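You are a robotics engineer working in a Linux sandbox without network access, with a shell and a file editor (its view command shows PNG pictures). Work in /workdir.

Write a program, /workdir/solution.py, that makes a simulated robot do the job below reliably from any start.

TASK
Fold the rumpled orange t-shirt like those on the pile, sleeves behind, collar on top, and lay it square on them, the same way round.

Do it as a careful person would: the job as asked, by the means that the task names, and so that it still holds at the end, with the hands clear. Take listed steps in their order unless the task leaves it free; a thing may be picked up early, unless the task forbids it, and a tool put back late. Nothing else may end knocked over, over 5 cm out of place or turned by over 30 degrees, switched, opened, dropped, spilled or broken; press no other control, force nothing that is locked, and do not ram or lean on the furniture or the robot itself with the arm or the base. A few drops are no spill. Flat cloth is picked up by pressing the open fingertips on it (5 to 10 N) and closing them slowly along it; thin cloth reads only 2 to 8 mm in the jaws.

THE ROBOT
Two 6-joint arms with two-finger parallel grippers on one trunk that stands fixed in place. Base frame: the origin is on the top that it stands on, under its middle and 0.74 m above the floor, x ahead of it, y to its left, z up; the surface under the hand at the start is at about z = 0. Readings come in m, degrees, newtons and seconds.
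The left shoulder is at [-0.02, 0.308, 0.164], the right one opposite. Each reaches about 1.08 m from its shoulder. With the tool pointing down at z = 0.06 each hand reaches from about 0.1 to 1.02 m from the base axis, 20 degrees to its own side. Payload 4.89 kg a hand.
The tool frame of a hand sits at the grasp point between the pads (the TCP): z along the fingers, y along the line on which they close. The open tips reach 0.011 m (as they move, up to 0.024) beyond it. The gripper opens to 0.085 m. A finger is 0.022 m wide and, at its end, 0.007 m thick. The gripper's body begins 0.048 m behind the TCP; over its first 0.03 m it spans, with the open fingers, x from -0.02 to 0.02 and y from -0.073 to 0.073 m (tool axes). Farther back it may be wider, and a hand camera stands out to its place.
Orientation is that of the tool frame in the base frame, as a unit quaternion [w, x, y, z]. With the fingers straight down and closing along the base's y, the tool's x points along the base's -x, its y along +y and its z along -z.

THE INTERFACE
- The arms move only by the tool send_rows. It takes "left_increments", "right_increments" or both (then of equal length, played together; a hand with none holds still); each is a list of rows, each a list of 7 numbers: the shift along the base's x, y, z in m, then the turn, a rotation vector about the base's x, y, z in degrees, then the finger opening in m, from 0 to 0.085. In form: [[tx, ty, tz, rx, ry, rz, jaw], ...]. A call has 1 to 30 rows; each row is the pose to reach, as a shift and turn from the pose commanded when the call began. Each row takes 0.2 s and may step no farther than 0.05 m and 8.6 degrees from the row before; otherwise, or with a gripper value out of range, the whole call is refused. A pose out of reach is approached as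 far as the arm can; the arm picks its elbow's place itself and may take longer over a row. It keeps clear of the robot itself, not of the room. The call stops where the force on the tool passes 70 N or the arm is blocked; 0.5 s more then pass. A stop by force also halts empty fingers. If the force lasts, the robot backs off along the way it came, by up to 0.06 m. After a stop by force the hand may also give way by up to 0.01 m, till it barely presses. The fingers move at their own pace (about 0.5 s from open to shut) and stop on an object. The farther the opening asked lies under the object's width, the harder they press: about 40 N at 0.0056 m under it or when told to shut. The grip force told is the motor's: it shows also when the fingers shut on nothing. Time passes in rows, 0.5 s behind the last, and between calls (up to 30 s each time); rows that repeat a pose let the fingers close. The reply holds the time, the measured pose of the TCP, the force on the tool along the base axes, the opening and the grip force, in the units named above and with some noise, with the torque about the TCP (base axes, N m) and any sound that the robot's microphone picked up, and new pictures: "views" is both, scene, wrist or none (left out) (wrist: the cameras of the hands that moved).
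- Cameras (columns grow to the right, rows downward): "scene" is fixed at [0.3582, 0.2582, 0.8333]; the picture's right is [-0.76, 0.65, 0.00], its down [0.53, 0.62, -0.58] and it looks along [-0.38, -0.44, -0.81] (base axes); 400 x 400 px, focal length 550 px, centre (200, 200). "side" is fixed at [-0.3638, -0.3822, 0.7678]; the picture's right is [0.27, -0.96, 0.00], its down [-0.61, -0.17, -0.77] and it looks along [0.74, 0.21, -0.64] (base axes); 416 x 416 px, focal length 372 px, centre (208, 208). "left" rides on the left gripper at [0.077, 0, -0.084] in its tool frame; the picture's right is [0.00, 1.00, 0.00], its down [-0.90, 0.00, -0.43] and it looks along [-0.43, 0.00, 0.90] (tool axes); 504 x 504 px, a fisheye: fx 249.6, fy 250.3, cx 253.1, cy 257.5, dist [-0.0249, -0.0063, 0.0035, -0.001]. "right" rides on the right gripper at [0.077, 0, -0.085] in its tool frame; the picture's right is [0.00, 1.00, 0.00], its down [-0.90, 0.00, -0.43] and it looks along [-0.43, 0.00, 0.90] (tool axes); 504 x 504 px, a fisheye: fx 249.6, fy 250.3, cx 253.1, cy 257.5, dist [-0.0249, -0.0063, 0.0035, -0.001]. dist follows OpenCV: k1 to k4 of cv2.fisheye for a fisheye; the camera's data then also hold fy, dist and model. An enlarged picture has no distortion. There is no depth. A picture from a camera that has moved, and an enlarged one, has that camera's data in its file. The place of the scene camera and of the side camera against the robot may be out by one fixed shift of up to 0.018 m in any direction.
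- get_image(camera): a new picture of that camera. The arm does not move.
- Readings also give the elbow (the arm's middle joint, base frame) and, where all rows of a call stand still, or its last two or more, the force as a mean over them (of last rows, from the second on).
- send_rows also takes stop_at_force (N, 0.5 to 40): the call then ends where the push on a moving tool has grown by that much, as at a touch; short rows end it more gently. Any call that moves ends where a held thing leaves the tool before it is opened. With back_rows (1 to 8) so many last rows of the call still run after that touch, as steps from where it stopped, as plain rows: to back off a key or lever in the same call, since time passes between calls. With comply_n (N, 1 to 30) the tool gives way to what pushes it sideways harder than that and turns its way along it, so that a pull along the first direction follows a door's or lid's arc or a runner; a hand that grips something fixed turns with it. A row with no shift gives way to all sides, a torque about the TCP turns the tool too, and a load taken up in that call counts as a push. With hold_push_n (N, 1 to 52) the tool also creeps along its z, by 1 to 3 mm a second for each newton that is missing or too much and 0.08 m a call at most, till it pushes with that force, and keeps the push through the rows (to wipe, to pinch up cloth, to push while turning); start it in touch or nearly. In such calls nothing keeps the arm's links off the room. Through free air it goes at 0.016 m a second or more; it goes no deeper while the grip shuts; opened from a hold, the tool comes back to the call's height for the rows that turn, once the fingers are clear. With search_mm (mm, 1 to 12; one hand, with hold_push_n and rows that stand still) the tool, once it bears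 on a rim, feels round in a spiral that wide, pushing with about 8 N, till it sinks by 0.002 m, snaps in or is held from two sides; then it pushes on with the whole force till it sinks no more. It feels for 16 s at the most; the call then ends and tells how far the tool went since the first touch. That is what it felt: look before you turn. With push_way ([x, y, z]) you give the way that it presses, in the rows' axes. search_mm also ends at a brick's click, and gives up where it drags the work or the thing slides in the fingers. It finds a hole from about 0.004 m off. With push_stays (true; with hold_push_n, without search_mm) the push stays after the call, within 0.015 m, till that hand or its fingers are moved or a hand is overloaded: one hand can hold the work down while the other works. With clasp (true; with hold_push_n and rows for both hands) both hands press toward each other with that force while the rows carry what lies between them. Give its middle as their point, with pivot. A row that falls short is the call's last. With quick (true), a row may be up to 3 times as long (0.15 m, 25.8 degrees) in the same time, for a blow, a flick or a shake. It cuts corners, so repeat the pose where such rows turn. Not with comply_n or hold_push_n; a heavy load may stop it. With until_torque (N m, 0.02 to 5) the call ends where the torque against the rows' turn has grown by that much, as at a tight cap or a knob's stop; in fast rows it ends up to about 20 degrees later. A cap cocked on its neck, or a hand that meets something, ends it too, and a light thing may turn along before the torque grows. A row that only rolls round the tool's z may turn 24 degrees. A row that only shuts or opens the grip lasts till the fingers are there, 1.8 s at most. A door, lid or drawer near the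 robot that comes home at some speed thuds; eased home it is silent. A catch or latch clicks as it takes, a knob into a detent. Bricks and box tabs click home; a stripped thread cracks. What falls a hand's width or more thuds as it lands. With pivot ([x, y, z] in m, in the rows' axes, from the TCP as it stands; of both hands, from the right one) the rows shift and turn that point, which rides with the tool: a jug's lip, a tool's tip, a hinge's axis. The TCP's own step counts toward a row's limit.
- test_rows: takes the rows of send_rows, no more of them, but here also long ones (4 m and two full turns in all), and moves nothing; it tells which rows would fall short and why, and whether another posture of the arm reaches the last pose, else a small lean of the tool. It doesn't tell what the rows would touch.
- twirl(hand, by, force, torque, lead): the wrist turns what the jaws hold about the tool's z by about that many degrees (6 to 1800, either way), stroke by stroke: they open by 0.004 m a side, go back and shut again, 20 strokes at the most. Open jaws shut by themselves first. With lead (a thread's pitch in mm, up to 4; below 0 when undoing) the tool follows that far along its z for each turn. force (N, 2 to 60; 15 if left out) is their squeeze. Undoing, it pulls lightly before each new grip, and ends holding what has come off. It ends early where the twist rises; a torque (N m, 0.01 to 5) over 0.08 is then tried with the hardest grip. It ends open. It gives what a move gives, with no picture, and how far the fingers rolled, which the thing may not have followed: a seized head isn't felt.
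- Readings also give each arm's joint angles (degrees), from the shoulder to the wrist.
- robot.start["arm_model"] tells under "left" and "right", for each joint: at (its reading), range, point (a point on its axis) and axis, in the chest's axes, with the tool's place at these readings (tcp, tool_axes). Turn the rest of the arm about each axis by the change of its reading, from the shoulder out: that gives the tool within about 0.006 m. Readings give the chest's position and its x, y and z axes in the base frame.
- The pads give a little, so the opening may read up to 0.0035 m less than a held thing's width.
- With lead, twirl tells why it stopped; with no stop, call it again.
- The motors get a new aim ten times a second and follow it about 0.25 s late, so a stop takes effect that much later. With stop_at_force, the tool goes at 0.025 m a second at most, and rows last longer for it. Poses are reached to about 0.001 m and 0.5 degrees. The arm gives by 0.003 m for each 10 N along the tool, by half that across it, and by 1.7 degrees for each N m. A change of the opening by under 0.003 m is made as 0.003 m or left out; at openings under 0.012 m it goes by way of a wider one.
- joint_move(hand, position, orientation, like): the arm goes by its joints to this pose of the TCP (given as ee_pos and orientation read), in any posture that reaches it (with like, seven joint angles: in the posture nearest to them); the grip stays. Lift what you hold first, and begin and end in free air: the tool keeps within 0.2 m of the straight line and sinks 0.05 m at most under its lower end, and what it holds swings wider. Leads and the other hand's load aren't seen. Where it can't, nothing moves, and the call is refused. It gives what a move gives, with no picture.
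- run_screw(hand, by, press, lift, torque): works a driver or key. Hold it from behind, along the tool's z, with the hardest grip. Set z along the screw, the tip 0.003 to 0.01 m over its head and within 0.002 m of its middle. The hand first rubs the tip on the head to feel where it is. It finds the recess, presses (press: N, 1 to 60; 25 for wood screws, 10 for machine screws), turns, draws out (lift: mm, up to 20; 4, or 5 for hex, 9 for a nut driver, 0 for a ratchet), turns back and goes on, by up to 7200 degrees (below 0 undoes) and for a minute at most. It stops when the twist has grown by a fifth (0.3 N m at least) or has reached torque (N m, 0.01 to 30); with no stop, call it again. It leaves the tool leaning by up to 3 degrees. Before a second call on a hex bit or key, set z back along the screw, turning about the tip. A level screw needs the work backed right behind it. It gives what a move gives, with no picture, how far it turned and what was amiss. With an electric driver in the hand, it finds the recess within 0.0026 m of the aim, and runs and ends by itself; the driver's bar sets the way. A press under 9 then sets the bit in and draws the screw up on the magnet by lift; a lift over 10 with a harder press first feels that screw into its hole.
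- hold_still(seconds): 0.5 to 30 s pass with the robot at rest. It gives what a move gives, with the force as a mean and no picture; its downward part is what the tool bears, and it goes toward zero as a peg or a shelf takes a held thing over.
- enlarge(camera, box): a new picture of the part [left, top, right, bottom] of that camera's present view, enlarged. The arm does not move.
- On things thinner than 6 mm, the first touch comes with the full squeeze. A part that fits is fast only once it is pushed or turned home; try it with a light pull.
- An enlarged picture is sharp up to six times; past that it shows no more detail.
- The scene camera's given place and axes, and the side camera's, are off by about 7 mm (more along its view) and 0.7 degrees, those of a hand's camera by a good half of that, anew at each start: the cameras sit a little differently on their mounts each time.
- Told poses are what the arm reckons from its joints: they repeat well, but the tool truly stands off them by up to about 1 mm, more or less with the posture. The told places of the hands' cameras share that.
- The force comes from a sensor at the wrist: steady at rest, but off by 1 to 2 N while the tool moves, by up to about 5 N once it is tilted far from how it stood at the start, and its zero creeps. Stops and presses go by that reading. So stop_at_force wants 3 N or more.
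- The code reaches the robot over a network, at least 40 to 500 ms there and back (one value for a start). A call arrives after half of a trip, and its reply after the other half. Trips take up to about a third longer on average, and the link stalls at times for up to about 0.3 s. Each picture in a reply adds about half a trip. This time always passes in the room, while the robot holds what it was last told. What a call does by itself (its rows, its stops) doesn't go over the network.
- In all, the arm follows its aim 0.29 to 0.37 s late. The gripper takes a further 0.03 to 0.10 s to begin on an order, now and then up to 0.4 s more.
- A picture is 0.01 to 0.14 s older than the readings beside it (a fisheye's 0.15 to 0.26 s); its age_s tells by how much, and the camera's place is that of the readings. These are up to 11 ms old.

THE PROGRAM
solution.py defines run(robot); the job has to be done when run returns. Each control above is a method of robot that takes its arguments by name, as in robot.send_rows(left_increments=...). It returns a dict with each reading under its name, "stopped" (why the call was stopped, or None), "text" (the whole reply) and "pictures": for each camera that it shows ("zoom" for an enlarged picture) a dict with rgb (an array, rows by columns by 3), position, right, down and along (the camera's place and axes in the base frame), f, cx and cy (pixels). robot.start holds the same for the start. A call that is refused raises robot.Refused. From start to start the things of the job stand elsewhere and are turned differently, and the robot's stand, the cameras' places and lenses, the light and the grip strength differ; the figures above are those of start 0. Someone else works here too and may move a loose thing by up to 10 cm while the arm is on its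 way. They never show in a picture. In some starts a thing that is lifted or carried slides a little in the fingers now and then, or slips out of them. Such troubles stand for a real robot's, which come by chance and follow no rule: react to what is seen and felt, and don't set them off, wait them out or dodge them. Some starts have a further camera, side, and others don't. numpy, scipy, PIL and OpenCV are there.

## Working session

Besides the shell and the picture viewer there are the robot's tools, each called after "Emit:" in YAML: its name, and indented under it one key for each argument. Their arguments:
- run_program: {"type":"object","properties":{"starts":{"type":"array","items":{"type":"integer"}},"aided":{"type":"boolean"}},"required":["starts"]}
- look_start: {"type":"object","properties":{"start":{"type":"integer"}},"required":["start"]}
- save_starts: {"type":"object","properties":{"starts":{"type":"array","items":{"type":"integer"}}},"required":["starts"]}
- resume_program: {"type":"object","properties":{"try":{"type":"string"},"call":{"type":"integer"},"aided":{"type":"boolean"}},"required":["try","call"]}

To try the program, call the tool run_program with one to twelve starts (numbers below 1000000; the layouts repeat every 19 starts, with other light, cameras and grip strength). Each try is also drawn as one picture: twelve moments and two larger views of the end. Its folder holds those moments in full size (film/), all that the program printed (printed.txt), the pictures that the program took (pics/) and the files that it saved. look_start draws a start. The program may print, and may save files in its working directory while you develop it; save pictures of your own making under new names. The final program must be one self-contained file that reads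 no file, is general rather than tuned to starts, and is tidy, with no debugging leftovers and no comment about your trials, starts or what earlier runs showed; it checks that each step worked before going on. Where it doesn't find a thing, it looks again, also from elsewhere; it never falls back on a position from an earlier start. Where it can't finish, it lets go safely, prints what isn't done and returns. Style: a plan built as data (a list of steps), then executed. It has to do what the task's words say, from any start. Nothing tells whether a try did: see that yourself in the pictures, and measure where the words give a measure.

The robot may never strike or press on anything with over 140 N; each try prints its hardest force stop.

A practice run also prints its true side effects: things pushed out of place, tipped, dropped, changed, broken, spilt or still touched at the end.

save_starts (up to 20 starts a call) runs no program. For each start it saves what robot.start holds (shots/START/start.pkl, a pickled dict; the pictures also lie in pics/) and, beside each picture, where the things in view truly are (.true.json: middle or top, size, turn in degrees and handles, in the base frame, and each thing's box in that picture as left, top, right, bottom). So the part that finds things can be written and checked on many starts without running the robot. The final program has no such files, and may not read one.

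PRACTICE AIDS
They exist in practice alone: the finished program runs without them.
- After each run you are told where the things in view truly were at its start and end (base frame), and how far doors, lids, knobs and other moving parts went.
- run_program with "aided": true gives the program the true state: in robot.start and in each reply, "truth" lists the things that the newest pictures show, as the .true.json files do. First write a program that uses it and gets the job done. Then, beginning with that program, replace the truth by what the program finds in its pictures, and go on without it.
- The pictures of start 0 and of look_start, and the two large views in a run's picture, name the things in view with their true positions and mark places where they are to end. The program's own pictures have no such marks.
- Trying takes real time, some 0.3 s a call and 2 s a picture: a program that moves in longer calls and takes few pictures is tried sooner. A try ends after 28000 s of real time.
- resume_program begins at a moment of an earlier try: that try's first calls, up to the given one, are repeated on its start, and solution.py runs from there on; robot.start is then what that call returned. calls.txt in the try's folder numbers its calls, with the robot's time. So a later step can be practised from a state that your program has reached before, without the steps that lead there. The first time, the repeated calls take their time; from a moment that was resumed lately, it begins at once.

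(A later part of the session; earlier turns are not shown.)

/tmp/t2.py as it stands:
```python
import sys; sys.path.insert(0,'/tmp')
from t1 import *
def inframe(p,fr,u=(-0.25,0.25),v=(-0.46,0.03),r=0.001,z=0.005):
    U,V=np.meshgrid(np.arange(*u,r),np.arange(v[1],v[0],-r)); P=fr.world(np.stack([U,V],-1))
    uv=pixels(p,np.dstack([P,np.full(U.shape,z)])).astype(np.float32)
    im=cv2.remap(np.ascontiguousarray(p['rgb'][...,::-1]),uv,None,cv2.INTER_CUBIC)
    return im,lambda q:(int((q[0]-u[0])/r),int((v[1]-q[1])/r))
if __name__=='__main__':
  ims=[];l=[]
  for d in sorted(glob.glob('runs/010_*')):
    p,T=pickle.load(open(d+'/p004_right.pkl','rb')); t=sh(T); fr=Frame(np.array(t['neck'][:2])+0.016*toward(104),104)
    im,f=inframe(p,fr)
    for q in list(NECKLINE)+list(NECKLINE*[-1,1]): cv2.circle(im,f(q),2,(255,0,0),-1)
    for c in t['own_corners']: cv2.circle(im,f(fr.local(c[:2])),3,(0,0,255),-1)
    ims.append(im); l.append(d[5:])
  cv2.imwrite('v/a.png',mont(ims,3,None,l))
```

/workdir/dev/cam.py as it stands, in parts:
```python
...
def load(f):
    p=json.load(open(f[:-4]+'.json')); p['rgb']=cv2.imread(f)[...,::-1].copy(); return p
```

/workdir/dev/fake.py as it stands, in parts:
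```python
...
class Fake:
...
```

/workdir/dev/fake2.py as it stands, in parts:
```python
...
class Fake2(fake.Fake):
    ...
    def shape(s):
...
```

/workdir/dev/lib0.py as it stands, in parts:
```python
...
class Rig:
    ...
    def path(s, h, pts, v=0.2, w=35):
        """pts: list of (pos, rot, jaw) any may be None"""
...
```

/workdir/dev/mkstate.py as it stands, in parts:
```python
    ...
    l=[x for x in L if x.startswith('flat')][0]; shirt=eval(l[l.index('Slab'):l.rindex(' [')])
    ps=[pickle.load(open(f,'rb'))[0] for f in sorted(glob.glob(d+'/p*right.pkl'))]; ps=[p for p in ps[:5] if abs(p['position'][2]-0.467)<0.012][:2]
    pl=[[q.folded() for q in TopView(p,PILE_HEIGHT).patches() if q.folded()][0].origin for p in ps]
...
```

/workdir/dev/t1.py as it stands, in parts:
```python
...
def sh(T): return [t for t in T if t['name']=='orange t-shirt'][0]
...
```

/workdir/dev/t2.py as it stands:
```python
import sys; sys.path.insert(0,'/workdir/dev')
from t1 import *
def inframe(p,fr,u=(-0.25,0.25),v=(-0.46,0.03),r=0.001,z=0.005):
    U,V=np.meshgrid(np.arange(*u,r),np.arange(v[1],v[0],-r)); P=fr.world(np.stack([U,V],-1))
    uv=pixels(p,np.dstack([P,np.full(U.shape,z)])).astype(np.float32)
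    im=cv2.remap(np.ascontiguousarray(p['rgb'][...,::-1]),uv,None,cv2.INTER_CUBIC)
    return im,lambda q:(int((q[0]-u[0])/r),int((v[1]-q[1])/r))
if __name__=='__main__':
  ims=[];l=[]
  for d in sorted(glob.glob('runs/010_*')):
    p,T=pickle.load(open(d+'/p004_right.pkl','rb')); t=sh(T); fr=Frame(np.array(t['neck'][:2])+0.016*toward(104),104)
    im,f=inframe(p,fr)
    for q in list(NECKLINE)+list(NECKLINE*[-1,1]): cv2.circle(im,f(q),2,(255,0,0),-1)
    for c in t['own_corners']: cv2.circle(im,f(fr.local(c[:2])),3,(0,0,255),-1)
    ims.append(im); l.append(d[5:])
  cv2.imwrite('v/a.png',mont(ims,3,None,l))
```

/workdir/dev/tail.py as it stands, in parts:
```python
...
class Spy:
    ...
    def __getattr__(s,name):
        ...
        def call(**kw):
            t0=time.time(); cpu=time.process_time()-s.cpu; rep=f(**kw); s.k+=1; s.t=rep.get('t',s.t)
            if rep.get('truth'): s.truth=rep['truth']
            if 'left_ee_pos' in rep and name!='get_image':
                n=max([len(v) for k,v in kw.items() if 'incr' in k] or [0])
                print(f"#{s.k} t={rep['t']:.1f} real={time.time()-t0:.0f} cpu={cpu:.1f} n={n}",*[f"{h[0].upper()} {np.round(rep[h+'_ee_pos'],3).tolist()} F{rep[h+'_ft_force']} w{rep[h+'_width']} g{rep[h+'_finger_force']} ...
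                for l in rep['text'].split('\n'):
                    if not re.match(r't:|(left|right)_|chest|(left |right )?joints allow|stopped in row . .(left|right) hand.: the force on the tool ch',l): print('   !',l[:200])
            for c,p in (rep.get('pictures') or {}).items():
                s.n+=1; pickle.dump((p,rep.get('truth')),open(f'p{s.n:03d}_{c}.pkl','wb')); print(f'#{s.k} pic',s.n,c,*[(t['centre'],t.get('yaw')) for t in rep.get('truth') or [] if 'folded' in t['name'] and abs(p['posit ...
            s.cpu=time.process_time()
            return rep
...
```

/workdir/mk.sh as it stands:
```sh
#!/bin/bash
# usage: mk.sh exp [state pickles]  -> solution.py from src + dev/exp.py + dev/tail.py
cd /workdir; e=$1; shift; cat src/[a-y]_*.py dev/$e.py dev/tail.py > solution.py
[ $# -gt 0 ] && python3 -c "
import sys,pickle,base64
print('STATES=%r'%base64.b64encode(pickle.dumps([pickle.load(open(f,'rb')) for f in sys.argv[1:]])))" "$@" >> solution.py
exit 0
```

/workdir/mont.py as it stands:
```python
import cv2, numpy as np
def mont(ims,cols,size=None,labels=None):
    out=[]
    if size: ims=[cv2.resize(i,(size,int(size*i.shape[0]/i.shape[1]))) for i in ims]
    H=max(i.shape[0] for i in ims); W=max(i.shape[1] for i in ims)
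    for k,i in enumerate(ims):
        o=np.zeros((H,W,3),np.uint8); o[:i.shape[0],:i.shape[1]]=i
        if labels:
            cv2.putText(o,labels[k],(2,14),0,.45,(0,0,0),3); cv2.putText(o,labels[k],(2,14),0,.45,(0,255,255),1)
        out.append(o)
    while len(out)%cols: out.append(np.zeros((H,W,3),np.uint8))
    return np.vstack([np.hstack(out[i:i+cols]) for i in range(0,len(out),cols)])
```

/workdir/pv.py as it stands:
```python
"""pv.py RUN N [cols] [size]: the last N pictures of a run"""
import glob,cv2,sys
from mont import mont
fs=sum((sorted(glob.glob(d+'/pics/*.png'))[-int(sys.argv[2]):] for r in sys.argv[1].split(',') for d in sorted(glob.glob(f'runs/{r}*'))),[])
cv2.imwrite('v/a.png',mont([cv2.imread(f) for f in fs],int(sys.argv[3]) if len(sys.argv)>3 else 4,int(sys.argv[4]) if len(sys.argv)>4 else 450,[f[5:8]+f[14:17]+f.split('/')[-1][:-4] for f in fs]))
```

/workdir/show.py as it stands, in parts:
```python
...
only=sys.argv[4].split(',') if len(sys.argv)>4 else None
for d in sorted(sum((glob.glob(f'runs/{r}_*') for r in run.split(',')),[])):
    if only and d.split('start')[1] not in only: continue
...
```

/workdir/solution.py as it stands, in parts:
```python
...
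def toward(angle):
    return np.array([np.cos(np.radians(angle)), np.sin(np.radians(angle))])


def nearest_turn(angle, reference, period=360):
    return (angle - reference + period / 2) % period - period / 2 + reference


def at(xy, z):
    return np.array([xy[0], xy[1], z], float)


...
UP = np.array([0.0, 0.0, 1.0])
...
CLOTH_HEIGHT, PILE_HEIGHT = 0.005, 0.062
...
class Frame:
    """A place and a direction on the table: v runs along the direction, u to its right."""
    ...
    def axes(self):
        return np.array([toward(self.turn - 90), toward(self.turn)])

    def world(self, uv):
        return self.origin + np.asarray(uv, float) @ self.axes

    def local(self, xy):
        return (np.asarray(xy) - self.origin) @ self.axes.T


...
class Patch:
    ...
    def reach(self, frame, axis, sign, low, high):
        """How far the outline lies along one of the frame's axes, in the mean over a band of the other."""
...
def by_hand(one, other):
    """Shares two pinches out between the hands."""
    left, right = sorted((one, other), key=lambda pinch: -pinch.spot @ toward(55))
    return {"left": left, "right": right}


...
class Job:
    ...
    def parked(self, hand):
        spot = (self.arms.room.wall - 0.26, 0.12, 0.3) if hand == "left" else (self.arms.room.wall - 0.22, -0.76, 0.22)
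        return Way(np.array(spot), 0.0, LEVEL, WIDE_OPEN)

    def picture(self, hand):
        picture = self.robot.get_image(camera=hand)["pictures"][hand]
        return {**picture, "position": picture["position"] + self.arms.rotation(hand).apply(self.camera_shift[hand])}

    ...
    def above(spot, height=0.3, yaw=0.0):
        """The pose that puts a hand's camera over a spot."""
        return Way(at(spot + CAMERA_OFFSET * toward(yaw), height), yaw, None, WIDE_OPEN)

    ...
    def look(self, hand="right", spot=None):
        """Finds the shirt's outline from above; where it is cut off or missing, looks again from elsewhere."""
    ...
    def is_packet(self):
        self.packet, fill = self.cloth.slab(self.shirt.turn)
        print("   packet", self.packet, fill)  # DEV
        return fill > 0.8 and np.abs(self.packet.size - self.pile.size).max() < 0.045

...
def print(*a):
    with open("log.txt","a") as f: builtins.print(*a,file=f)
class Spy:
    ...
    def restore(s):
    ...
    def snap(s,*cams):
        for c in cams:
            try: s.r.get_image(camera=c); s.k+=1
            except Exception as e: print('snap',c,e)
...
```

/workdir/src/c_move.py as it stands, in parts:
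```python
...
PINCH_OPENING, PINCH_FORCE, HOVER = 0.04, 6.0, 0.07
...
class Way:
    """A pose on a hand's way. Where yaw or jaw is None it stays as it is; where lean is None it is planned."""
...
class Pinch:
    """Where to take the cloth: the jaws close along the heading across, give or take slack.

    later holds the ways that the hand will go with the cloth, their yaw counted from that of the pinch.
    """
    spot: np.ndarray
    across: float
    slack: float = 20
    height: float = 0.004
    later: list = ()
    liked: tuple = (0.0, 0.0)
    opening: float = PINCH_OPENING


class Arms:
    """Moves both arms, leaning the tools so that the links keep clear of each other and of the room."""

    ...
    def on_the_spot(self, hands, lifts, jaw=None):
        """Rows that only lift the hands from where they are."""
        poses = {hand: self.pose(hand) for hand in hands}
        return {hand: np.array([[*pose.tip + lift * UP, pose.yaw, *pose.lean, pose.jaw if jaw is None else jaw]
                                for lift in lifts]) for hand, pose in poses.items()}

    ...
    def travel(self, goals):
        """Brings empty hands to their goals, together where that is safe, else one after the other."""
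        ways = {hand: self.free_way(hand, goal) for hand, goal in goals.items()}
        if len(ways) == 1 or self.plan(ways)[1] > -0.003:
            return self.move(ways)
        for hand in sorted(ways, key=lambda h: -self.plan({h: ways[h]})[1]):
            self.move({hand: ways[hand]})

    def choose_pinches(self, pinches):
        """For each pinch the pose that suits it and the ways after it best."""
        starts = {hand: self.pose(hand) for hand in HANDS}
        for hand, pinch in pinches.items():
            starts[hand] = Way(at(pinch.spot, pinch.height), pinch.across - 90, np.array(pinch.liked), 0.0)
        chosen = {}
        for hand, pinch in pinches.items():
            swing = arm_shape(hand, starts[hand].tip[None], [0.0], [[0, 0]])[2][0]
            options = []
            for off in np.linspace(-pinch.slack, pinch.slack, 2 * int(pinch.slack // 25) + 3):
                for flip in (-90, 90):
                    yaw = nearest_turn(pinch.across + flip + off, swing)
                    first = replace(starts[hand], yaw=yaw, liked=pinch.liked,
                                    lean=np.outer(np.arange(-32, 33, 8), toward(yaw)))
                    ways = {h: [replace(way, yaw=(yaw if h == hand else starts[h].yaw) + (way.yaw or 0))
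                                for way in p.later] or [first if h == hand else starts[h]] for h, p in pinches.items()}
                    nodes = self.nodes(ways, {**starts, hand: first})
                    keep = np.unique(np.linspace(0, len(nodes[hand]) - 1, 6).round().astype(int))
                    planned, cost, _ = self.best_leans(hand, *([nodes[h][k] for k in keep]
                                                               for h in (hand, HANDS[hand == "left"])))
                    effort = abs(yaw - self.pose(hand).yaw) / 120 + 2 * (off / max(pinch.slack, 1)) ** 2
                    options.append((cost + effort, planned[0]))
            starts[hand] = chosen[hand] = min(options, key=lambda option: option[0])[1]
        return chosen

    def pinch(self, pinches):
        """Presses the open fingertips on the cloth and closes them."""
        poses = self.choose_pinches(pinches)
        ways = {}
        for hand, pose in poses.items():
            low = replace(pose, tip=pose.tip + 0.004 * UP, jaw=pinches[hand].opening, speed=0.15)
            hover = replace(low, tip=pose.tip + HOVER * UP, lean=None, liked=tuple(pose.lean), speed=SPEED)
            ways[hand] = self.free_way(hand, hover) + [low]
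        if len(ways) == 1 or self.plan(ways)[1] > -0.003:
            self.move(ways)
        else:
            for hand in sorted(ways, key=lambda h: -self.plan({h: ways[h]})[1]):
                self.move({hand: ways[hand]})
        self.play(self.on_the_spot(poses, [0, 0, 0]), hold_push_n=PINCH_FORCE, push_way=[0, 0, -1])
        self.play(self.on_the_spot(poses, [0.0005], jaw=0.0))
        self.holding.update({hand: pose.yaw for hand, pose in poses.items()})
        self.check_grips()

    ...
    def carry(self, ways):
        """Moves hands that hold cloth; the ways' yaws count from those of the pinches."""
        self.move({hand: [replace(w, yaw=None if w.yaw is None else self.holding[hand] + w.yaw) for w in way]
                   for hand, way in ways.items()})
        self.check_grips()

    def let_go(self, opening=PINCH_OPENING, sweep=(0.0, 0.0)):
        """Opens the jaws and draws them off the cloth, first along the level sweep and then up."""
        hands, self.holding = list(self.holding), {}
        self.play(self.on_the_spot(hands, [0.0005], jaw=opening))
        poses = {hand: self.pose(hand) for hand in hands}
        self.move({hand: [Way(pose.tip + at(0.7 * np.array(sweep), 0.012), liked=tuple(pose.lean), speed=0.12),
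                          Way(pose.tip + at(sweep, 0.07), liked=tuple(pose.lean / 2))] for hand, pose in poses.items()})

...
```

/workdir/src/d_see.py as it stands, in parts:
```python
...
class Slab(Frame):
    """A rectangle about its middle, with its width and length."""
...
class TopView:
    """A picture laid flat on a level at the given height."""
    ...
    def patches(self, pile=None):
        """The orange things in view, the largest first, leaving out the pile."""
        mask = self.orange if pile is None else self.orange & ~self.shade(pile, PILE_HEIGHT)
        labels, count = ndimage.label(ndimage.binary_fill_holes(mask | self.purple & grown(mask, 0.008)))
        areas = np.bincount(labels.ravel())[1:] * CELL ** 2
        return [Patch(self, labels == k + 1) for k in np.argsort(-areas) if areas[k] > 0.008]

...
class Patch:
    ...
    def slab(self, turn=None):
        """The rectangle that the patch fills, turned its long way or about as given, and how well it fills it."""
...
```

View /workdir/v/a.png

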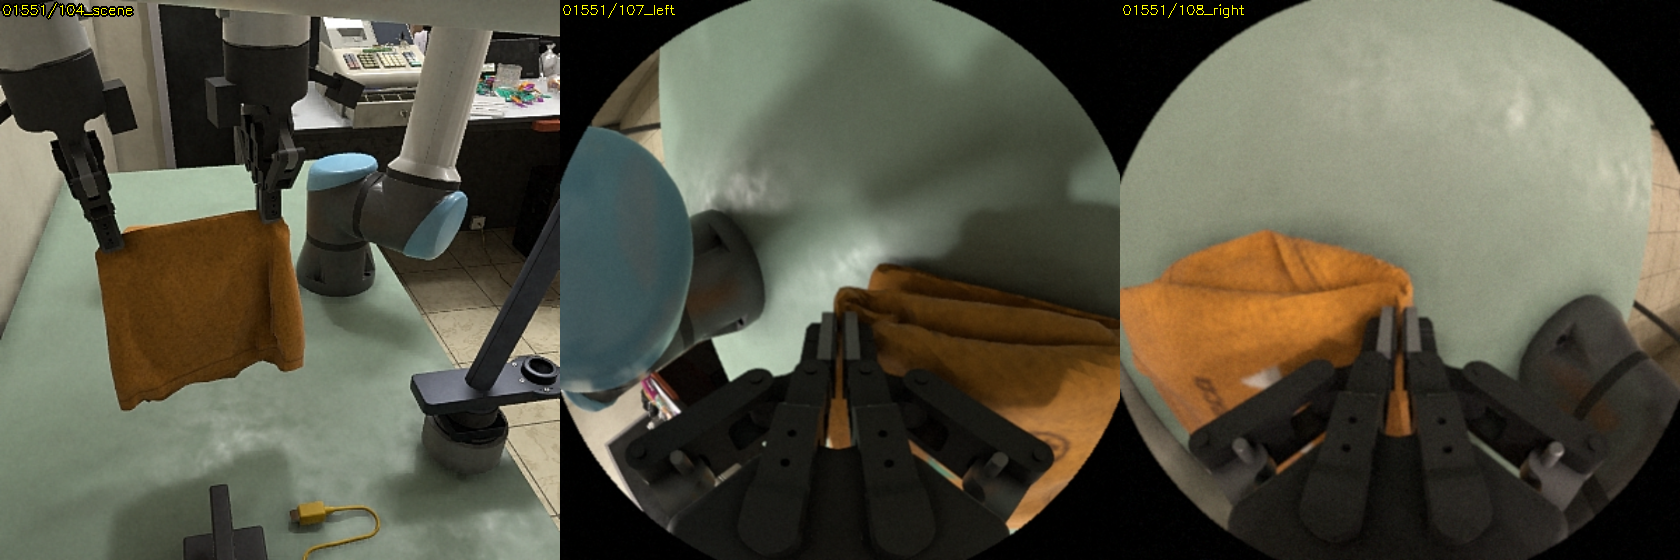

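View /workdir/runs/015_start51/film.png

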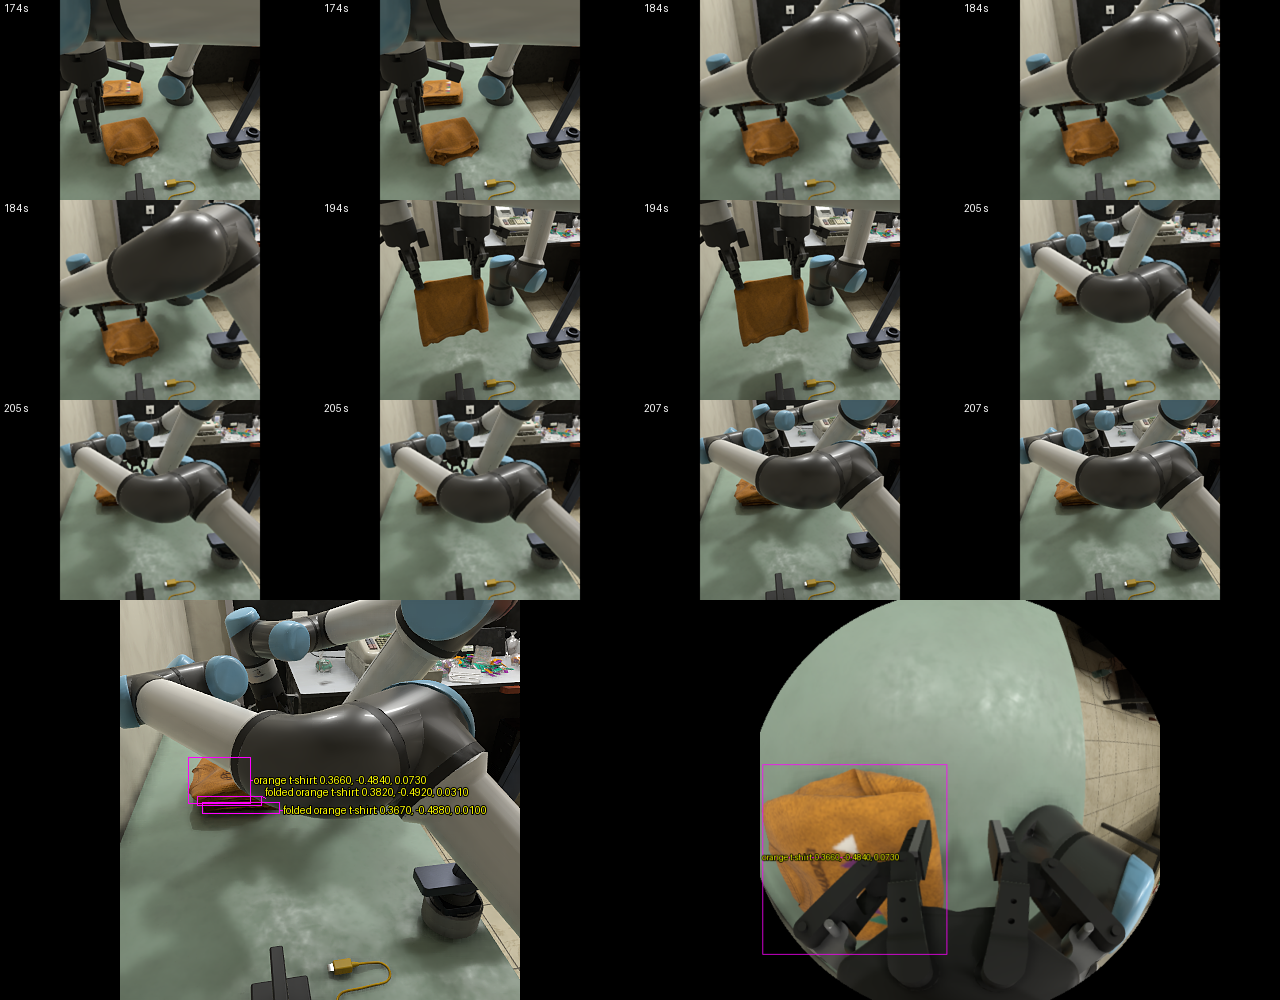

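```bash
cd /workdir && cat > /tmp/a.py <<'EOF'
import sys; sys.path.insert(0,'/workdir/dev')
from t2 import *
ims=[];l=[]
for s,k in ((38,11),(41,12),(51,11)):
    d=f'runs/013_start{s}'; t,st=pickle.load(open(d+'/state_fetched.pkl','rb')); fr=Slab(**st['shirt'][1])
    for kk in (k-1,k):
        p,T=pickle.load(open(d+'/p%03d_right.pkl'%kk,'rb'))
        im,f=inframe(p,fr,(-0.13,0.13),(-0.27,0.02),0.0005,0.01)
        for u in np.arange(-0.12,0.13,0.02):
            for v in np.arange(-0.26,0.02,0.02): cv2.circle(im,f((u,v)),1,(255,255,255),-1)
        cv2.circle(im,f((0,0)),3,(0,0,255),-1)
        ims.append(im); l.append(f'{s} {kk}')
cv2.imwrite('v/a.png',mont(ims[0::2]+ims[1::2],3,None,l))
EOF
python3 /tmp/a.py
```

```text
(no output)
```

View /workdir/v/a.png

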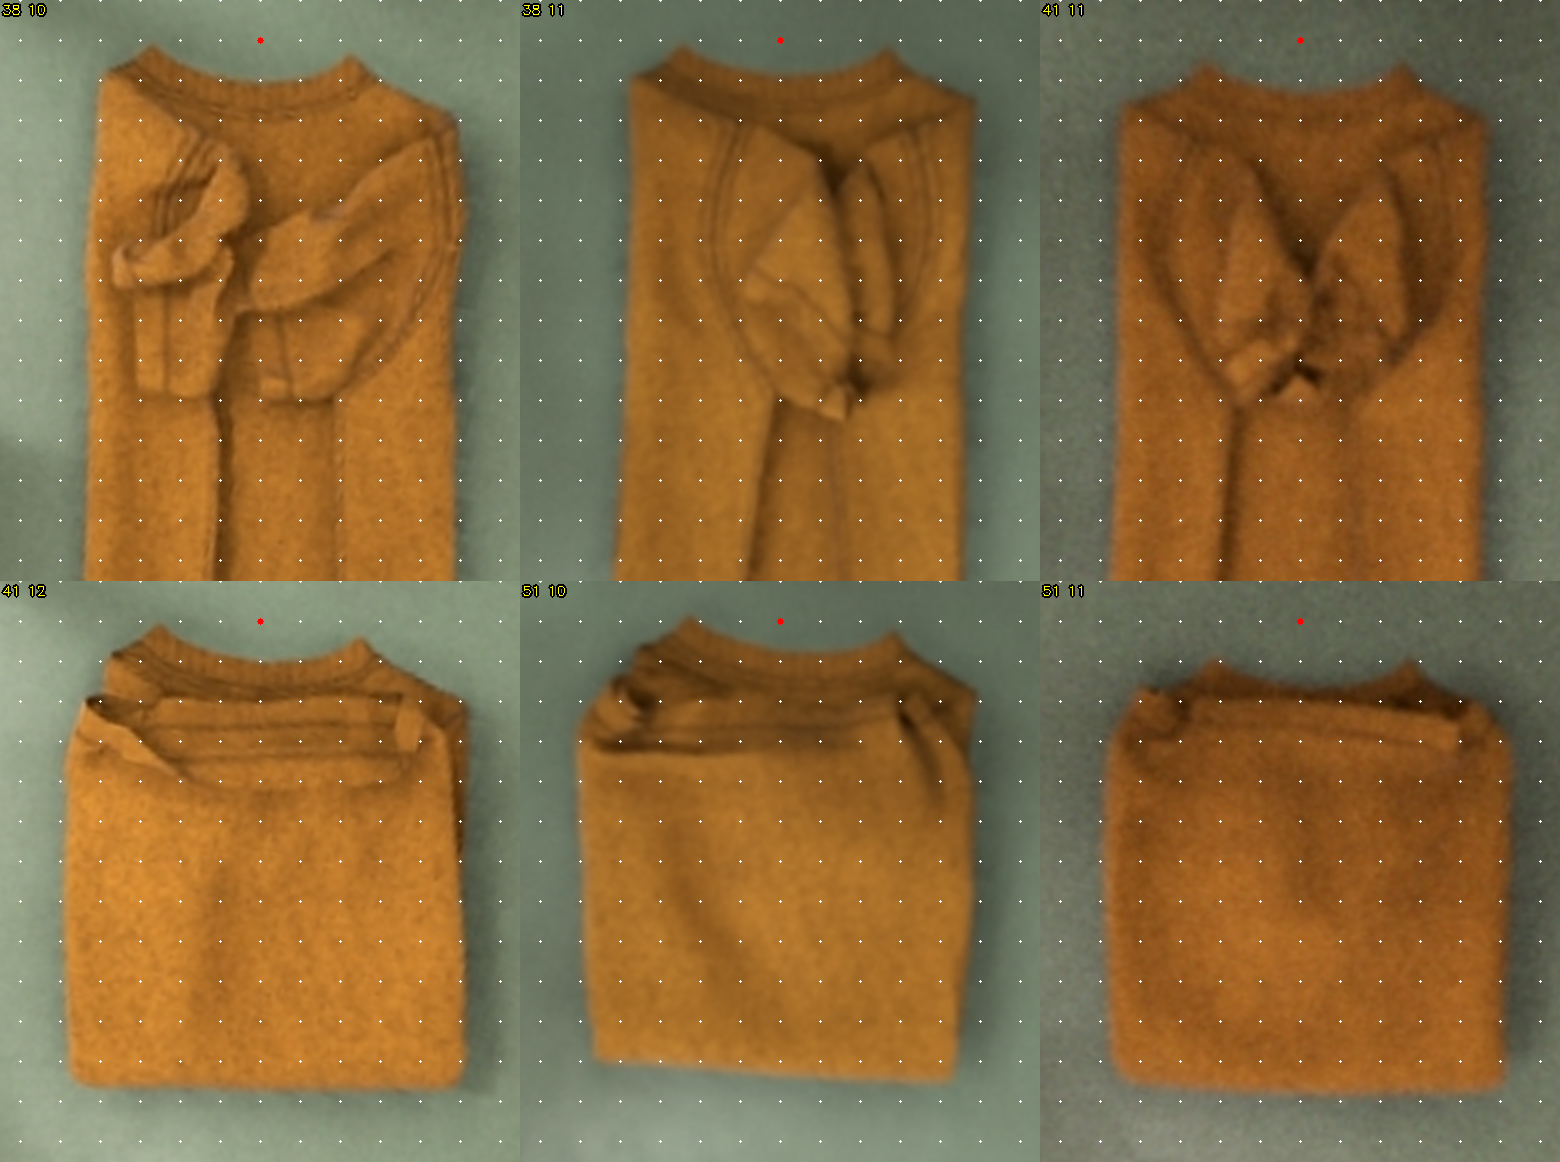

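```bash
cd /workdir && python3 - <<'EOF'
s=open('src/c_move.py').read()
s=s.replace("""    opening: float = PINCH_OPENING


class Arms""","""    opening: float = PINCH_OPENING
    tilt: tuple = (0.0, 0.0)


class Arms""")
s=s.replace("lean=np.outer(np.arange(-32, 33, 8), toward(yaw)))","lean=np.outer(np.arange(-32, 33, 8), toward(yaw)) + pinch.tilt)")
s=s.replace("def pinch(self, pinches):","def pinch(self, pinches, force=PINCH_FORCE, rows=3):")
s=s.replace("self.on_the_spot(poses, [0, 0, 0]), hold_push_n=PINCH_FORCE","self.on_the_spot(poses, [0] * rows), hold_push_n=force")
open('src/c_move.py','w').write(s)
EOF
cat > dev/e13.py <<'EOF'

def stack_p(self,opening=0.05,tilt=10,force=10):
    arms, packet, pile = self.arms, self.packet, self.pile
    neck,mis=self.cloth.neck(Frame(self.cloth.middle,packet.turn)); fr=Frame(neck,packet.turn); print('neck',packet.local(neck),mis)
    length = -self.cloth.reach(fr,1,-1,-0.06,0.06); print('length',length)
    turn = nearest_turn(pile.turn + 180 - packet.turn, 0)
    top=pile.size[1]/2+0.008; off=packet.local(neck)[0]
    pinches = []
    for side in (-1, 1):
        u = side * 0.07
        edge=self.cloth.reach(fr, 1, 1, u - 0.008, u + 0.008); v = edge + 0.005 - opening/2; print('edge',edge)
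        hang=length+edge-opening+0.012
        lift = [Way(at(fr.world((u, v - hang * share)), z), 0) for share, z in ((0.2, 0.09), (0.6, 0.16), (0.95, hang + 0.03))]
        lift.append(Way(lift[-1].tip + (PILE_HEIGHT + 0.005) * UP, 0))
        first,last = -top+0.0, top+edge-0.022
        lay = [Way(at(pile.world((-u-off, first)), PILE_HEIGHT + hang + 0.035), turn)]
        lay += [Way(at(pile.world((-u-off, first + (last-first) * share)), PILE_HEIGHT + z), turn, speed=0.1,liked=tuple(-l*pile.axes[1]))
                    for share, z, l in ((0.03, hang,0), (0.5, 0.58 * hang,10), (0.9, 0.05,25), (1, 0.022,30))]
        pinches.append(Pinch(fr.world((u, v)), packet.turn, slack=6, height=0.008, opening=opening, later=lift + lay, tilt=tuple(-tilt*packet.axes[1])))
    p=by_hand(*pinches)
    arms.pinch(p,force,6); self.robot.snap('left','right')
    arms.carry({h:q.later[:4] for h,q in p.items()}); self.robot.snap('left','right','side','scene')
    arms.carry({h:q.later[4:] for h,q in p.items()}); self.robot.snap('left','right')
    arms.let_go(0.03, 0.025 * pile.axes[1])

def trial(robot,fake=False):
    j=robot.restore()
    j.look(spot=j.packet.origin); j.is_packet()
    try: stack_p(j)
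    except Setback as e: print('SETBACK',e)
    j.arms.travel({"left": j.parked("left"), "right": j.above(j.pile.origin, 0.28)}); j.picture("right")
EOF
./mk.sh e13 runs/013_start{38,41,51}/state_fetched.pkl; cat dev/fake.py
cat > /tmp/fr.py <<'EOF'
"""fr.py trydir state picture: dry run of a resumed experiment; every picture is the given one"""
import sys,os,pickle; sys.path[:0]=['/workdir','/workdir/dev']
d,state,pic=sys.argv[1:4]; d='/workdir/runs/'+d
os.makedirs('/tmp/fk',exist_ok=True); os.chdir('/tmp/fk')
import solution as S, fake, traceback
open('log.txt','w').close(); F=fake.Fake(int(d.split('start')[1])%19); F.start['t']=pickle.load(open(d+f'/state_{state}.pkl','rb'))[0]
P=pickle.load(open(d+'/'+pic,'rb'))[0]
F.get_image=lambda camera: dict(F.now,pictures={camera:P})
try: S.trial(S.Spy(F),fake=True)
except Exception: S.print(traceback.format_exc())
print(open('log.txt').read().replace('F[0.0, 0.0, 0.0] ','').replace(' g0.0','').replace('   ! \n',''))
EOF
python3 /tmp/fr.py 013_start51 fetched p011_right.pkl
```

```text
"""kinematic stand-in for the robot, to check programs' motions offline"""
import numpy as np, pickle, json, glob
from scipy.spatial.transform import Rotation as Rot
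class Fake:
    class Refused(Exception): pass
    def __init__(s,n):
        s.start=pickle.load(open(f'/workdir/shots/{n}/start.pkl','rb')); T={}
        for f in glob.glob(f'/workdir/shots/{n}/pics/*.true.json'):
            for t in json.load(open(f))['things']: T[t['name']]=t
        s.start['truth']=list(T.values()); s.now={k:v for k,v in s.start.items() if k not in('pictures',)}; s.now['text']=''; s.now['stopped']=None; s.trace=[]
    def send_rows(s,views='none',**kw):
        for h in ('left','right'):
            r=kw.get(h+'_increments')
            if r is None: continue
            r=np.array(r); assert len(r)<=30
            d=np.linalg.norm(np.diff(np.vstack([[0,0,0],r[:,:3]]),axis=0),axis=1).max(); R=Rot.from_rotvec(np.vstack([[0,0,0],r[:,3:6]]),degrees=True)
            a=np.degrees((R[1:]*R[:-1].inv()).magnitude()).max(); lim=3 if kw.get('quick') else 1
            if d>0.05*lim or a>8.6*lim: raise s.Refused(f'{h} step {d} {a}')
            w,x,y,z=s.now[h+'_orientation']; q=(R[-1]*Rot.from_quat([x,y,z,w])).as_quat()
            s.now[h+'_ee_pos']=(np.array(s.now[h+'_ee_pos'])+r[-1,:3]).tolist(); s.now[h+'_orientation']=[q[3],*q[:3]]; s.now[h+'_width']=max(r[-1,6],0.004); n=len(r)
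        s.now['t']+=n*.2+.7
        return dict(s.now)
    def get_image(s,camera): return dict(s.now,pictures={})
    def hold_still(s,seconds): return dict(s.now)
restored 173.9 173.9
#1 t=2.3 real=0 cpu=0.1 n=8 L [0.383, 0.12, 0.322] w0.085 g0.2 R [0.415, -0.151, 0.372] w0.085 g0.1 
#2 pic 1 right
   packet Slab(origin=array([ 0.3380431 , -0.15108926]), turn=np.float64(102.99382642745967), size=array([0.20568108, 0.2118259 ])) 0.9561018574317905
neck [0.00132064 0.11462689] 0.0011118697735947286
length 0.22008935064134216
edge -0.014817833069389278
edge -0.018113857646287094
#3 t=8.0 real=0 cpu=0.5 n=25 L [0.395, -0.055, 0.033] w0.05 g0.2 R [0.249, -0.086, 0.034] w0.05 g0.1 
#4 t=9.9 real=0 cpu=0.0 n=6 L [0.395, -0.055, 0.033] w0.05 g0.2 R [0.249, -0.086, 0.034] w0.05 g0.1 
#5 t=10.8 real=0 cpu=0.0 n=1 L [0.395, -0.055, 0.034] w0.004 g0.2 R [0.249, -0.086, 0.034] w0.004 g0.1 
#8 t=13.1 real=0 cpu=0.0 n=8 L [0.432, -0.212, 0.283] w0.004 g0.2 R [0.289, -0.244, 0.287] w0.004 g0.1 
#13 t=18.8 real=0 cpu=0.1 n=25 L [0.45, -0.415, 0.105] w0.004 g0.2 R [0.441, -0.56, 0.105] w0.004 g0.1 
#16 t=19.7 real=0 cpu=0.0 n=1 L [0.45, -0.415, 0.105] w0.03 g0.2 R [0.441, -0.56, 0.105] w0.03 g0.1 
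#17 t=21.0 real=0 cpu=0.0 n=3 L [0.468, -0.417, 0.176] w0.03 g0.2 R [0.463, -0.563, 0.176] w0.03 g0.1 
#18 t=24.5 real=0 cpu=0.1 n=14 L [0.383, 0.12, 0.322] w0.085 g0.2 R [0.445, -0.484, 0.303] w0.085 g0.1 
#19 pic 2 right
```

Emit:
resume_program:
  try: "013_start51"
  call: 65
  aided: true

```text
start 51: the program ran to its end; ended at 211 s after 19 calls; force stops 0; side effects: shirt pile was pushed out of place; picture: runs/016_start51/film.png
truly, at the start (base frame, m): orange t-shirt middle [0.267, -0.086, 0.026], its own corners (two of the hem, then the upper outer ends) [[0.272, -0.068, 0.001], [0.217, -0.105, 0.001], [0.182, -0.129, 0.005], [0.336, -0.015, 0.001]], the middle of its top edge [0.152, -0.094, 0.001], 24% lying open; yellow plug middle [0.214, 0.072, 0.008], turned -90.0 degrees; folded orange t-shirt middle [0.159, -0.631, 0.052], turned -98.0 degrees; folded orange t-shirt middle [0.169, -0.64, 0.031], turned -97.0 degrees
truly, at the end (base frame, m): orange t-shirt middle [0.376, -0.49, 0.077], its own corners (two of the hem, then the upper outer ends) [[0.481, -0.446, 0.091], [0.478, -0.549, 0.074], [0.348, -0.517, 0.067], [0.368, -0.454, 0.073]], the middle of its top edge [0.463, -0.496, 0.079], 29% lying open; folded orange t-shirt middle [0.372, -0.486, 0.052], turned -96.0 degrees; folded orange t-shirt middle [0.382, -0.492, 0.031], turned -95.0 degrees; folded orange t-shirt middle [0.367, -0.488, 0.01], turned -96.0 degrees; yellow plug middle [0.214, 0.072, 0.008], turned -90.0 degrees; yellow lead middle [0.18, 0.126, 0.003]; white lead middle [0.18, 0.279, 0.003]; wiring chart middle [0.547, 0.43, 0.133], turned -90.0 degrees
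```

```bash
cd /workdir; cut -c1-250 runs/016_start51/log.txt; python3 pv.py 016 9 3 480
```

```text
restored 173.9 173.9
#1 t=176.7 real=2 cpu=0.1 n=7 L [0.383, 0.12, 0.322] F[0.4, 0.8, -0.4] w0.0848 g0.0 R [0.415, -0.151, 0.372] F[-0.2, -0.3, 0.0] w0.0851 g0.1 
#2 pic 1 right
   packet Slab(origin=array([ 0.33770783, -0.15006718]), turn=np.float64(102.99382642745967), size=array([0.20617408, 0.21237382])) 0.9523596875392228
neck [0.00191161 0.11402046] 0.0009016184002398614
length 0.21965575318579833
edge -0.015057853604876492
edge -0.016629935652413594
#3 t=184.0 real=9 cpu=0.4 n=25 L [0.395, -0.053, 0.034] F[1.0, 1.1, 0.1] w0.0504 g0.4 R [0.25, -0.085, 0.034] F[-0.8, 0.6, 1.1] w0.0497 g0.0 
#4 t=186.2 real=15 cpu=0.0 n=6 L [0.396, -0.054, 0.028] F[-2.0, 1.2, 10.8] w0.0508 g2.4 R [0.25, -0.085, 0.026] F[-2.0, 0.8, 8.9] w0.0504 g1.9 
#5 t=189.2 real=31 cpu=0.0 n=1 L [0.397, -0.055, 0.031] F[1.4, -1.8, 14.5] w0.0068 g34.0 R [0.251, -0.085, 0.03] F[0.1, -0.9, 18.4] w0.0085 g31.2 
#8 t=193.1 real=28 cpu=0.1 n=8 L [0.429, -0.21, 0.277] F[0.6, -0.3, -1.7] w0.0059 g30.6 R [0.288, -0.243, 0.28] F[0.2, 0.1, -0.6] w0.0076 g28.3 
#13 t=201.6 real=60 cpu=0.2 n=25 L [0.452, -0.414, 0.105] F[-0.1, 0.6, 0.8] w0.0059 g30.9 R [0.441, -0.56, 0.105] F[-0.3, -0.7, 1.4] w0.0076 g26.9 
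#16 t=204.3 real=16 cpu=0.0 n=1 L [0.451, -0.414, 0.105] F[0.8, 0.2, -0.1] w0.0301 g0.0 R [0.441, -0.56, 0.105] F[1.5, -1.1, 0.2] w0.0304 g0.1 
#17 t=206.0 real=13 cpu=0.0 n=3 L [0.47, -0.416, 0.176] F[0.8, 0.9, 0.0] w0.0301 g0.1 R [0.463, -0.562, 0.176] F[0.8, -0.3, 0.1] w0.0304 g0.1 
#18 t=210.0 real=10 cpu=0.1 n=14 L [0.382, 0.119, 0.322] F[0.7, 0.5, -0.3] w0.0851 g0.1 R [0.445, -0.484, 0.302] F[0.1, 0.2, -0.2] w0.0851 g0.0 
#19 pic 2 right ([0.372, -0.486, 0.052], -96.0) ([0.382, -0.492, 0.031], -95.0) ([0.367, -0.488, 0.01], -96.0)
```

View /workdir/v/a.png

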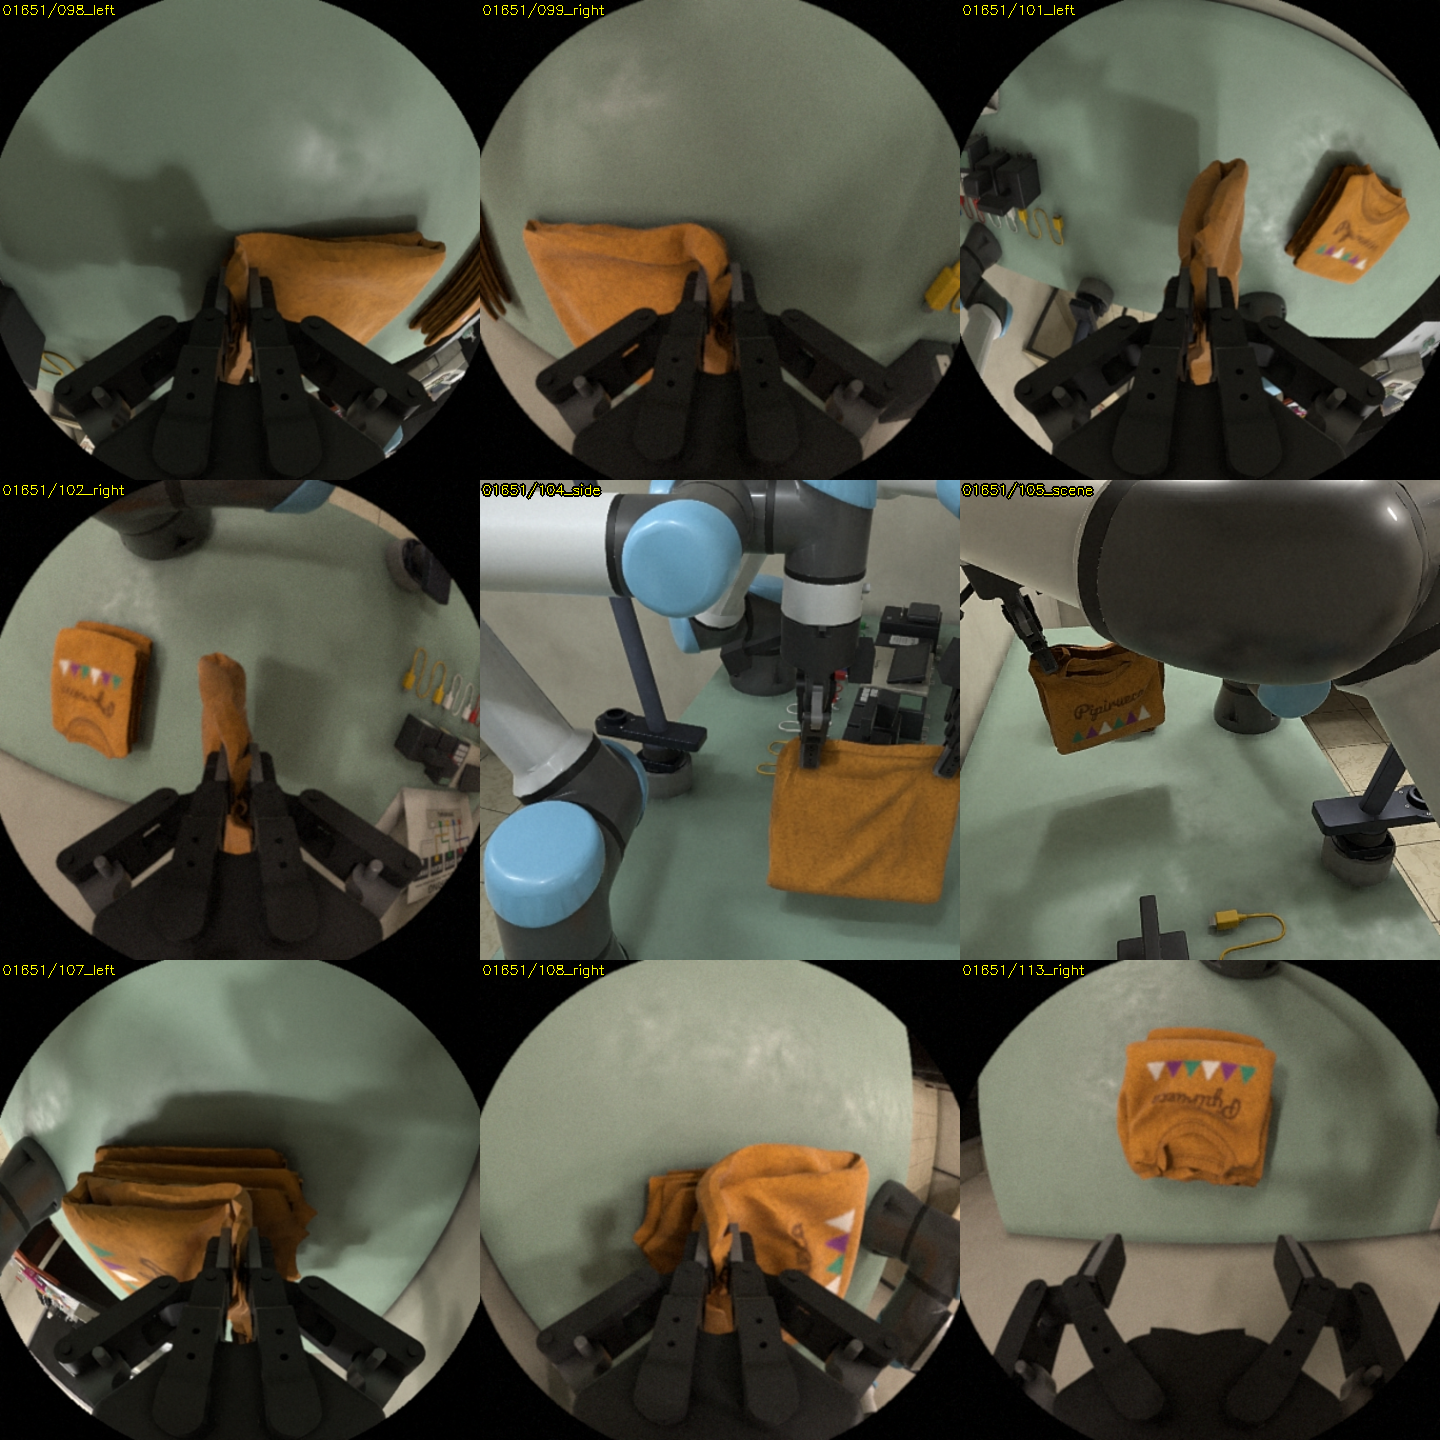

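```bash
cd /workdir && cat > fin.py <<'EOF'
"""fin.py RUN[,RUN] [picture index from end] [starts]: the stacked shirt in the true top shirt's frame, with that shirt's outline"""
import sys; sys.path.insert(0,'/workdir/dev')
from t2 import *
ims=[];l=[]; back=int(sys.argv[2]) if len(sys.argv)>2 else 1; only=sys.argv[3].split(',') if len(sys.argv)>3 else None
ds=[d for r in sys.argv[1].split(',') for d in sorted(glob.glob(f'runs/{r}_*')) if not only or d.split('start')[1] in only]
r=0.0006 if len(ds)<7 else 0.0008
for d in ds:
    p,T=pickle.load(open(sorted(glob.glob(d+'/p*right.pkl'))[-back],'rb')); P=[t for t in T or [] if 'folded' in t['name']]
    if P: t=max(P,key=lambda t:t['centre'][2]); fr=Frame(np.array(t['centre'][:2]),t['yaw']+90)
    else:
        q=min(TopView(p,0.082).patches(),key=lambda q:np.linalg.norm(q.middle-p['position'][:2])); fr=q.slab(0)[0]
    im,f=inframe(p,fr,(-0.14,0.14),(-0.15,0.15),r,0.082)
    if P:
        cv2.rectangle(im,f((-0.0945,0.1145)),f((0.0945,-0.1145)),(255,255,255),1); t=sh(T)
        for c in t['own_corners']+[t['neck']]: cv2.circle(im,f(fr.local(c[:2])),3,(255,0,0),-1)
        print(d,len(P),'neck',fr.local(t['neck'][:2]),t['neck'][2],'corners',fr.local(np.array(t['own_corners'])[:,:2]).ravel(),{k:v for k,v in t.items() if k not in('own_corners','neck','name','box')})
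    ims.append(im); l.append(d[5:])
cv2.imwrite('v/a.png',mont(ims,min(len(ims),3 if len(ds)<7 else 4),None,l))
EOF
python3 fin.py 016; python3 - <<'EOF'
import cv2,glob
a=cv2.imread('/workdir/v/a.png'); b=cv2.imread('/workdir/runs/016_start51/film.png')[600:]
import numpy as np
b=cv2.resize(b,None,fx=a.shape[0]/b.shape[0],fy=a.shape[0]/b.shape[0]); cv2.imwrite('/workdir/v/a.png',np.hstack([a,b[:a.shape[0],100:]]))
EOF
```

```text
runs/016_start51 3 neck [0.    0.092] 0.079 corners [-0.051  0.104  0.052  0.112  0.033 -0.021 -0.031 -0.007] {'centre': [0.376, -0.49, 0.077], 'corners': [[0.481, -0.586, 0.053], [0.499, -0.402, 0.064], [0.302, -0.389, 0.089], [0.287, -0.586, 0.066]], 'top_z': 0.106, 'lies_open': 0.29}
```

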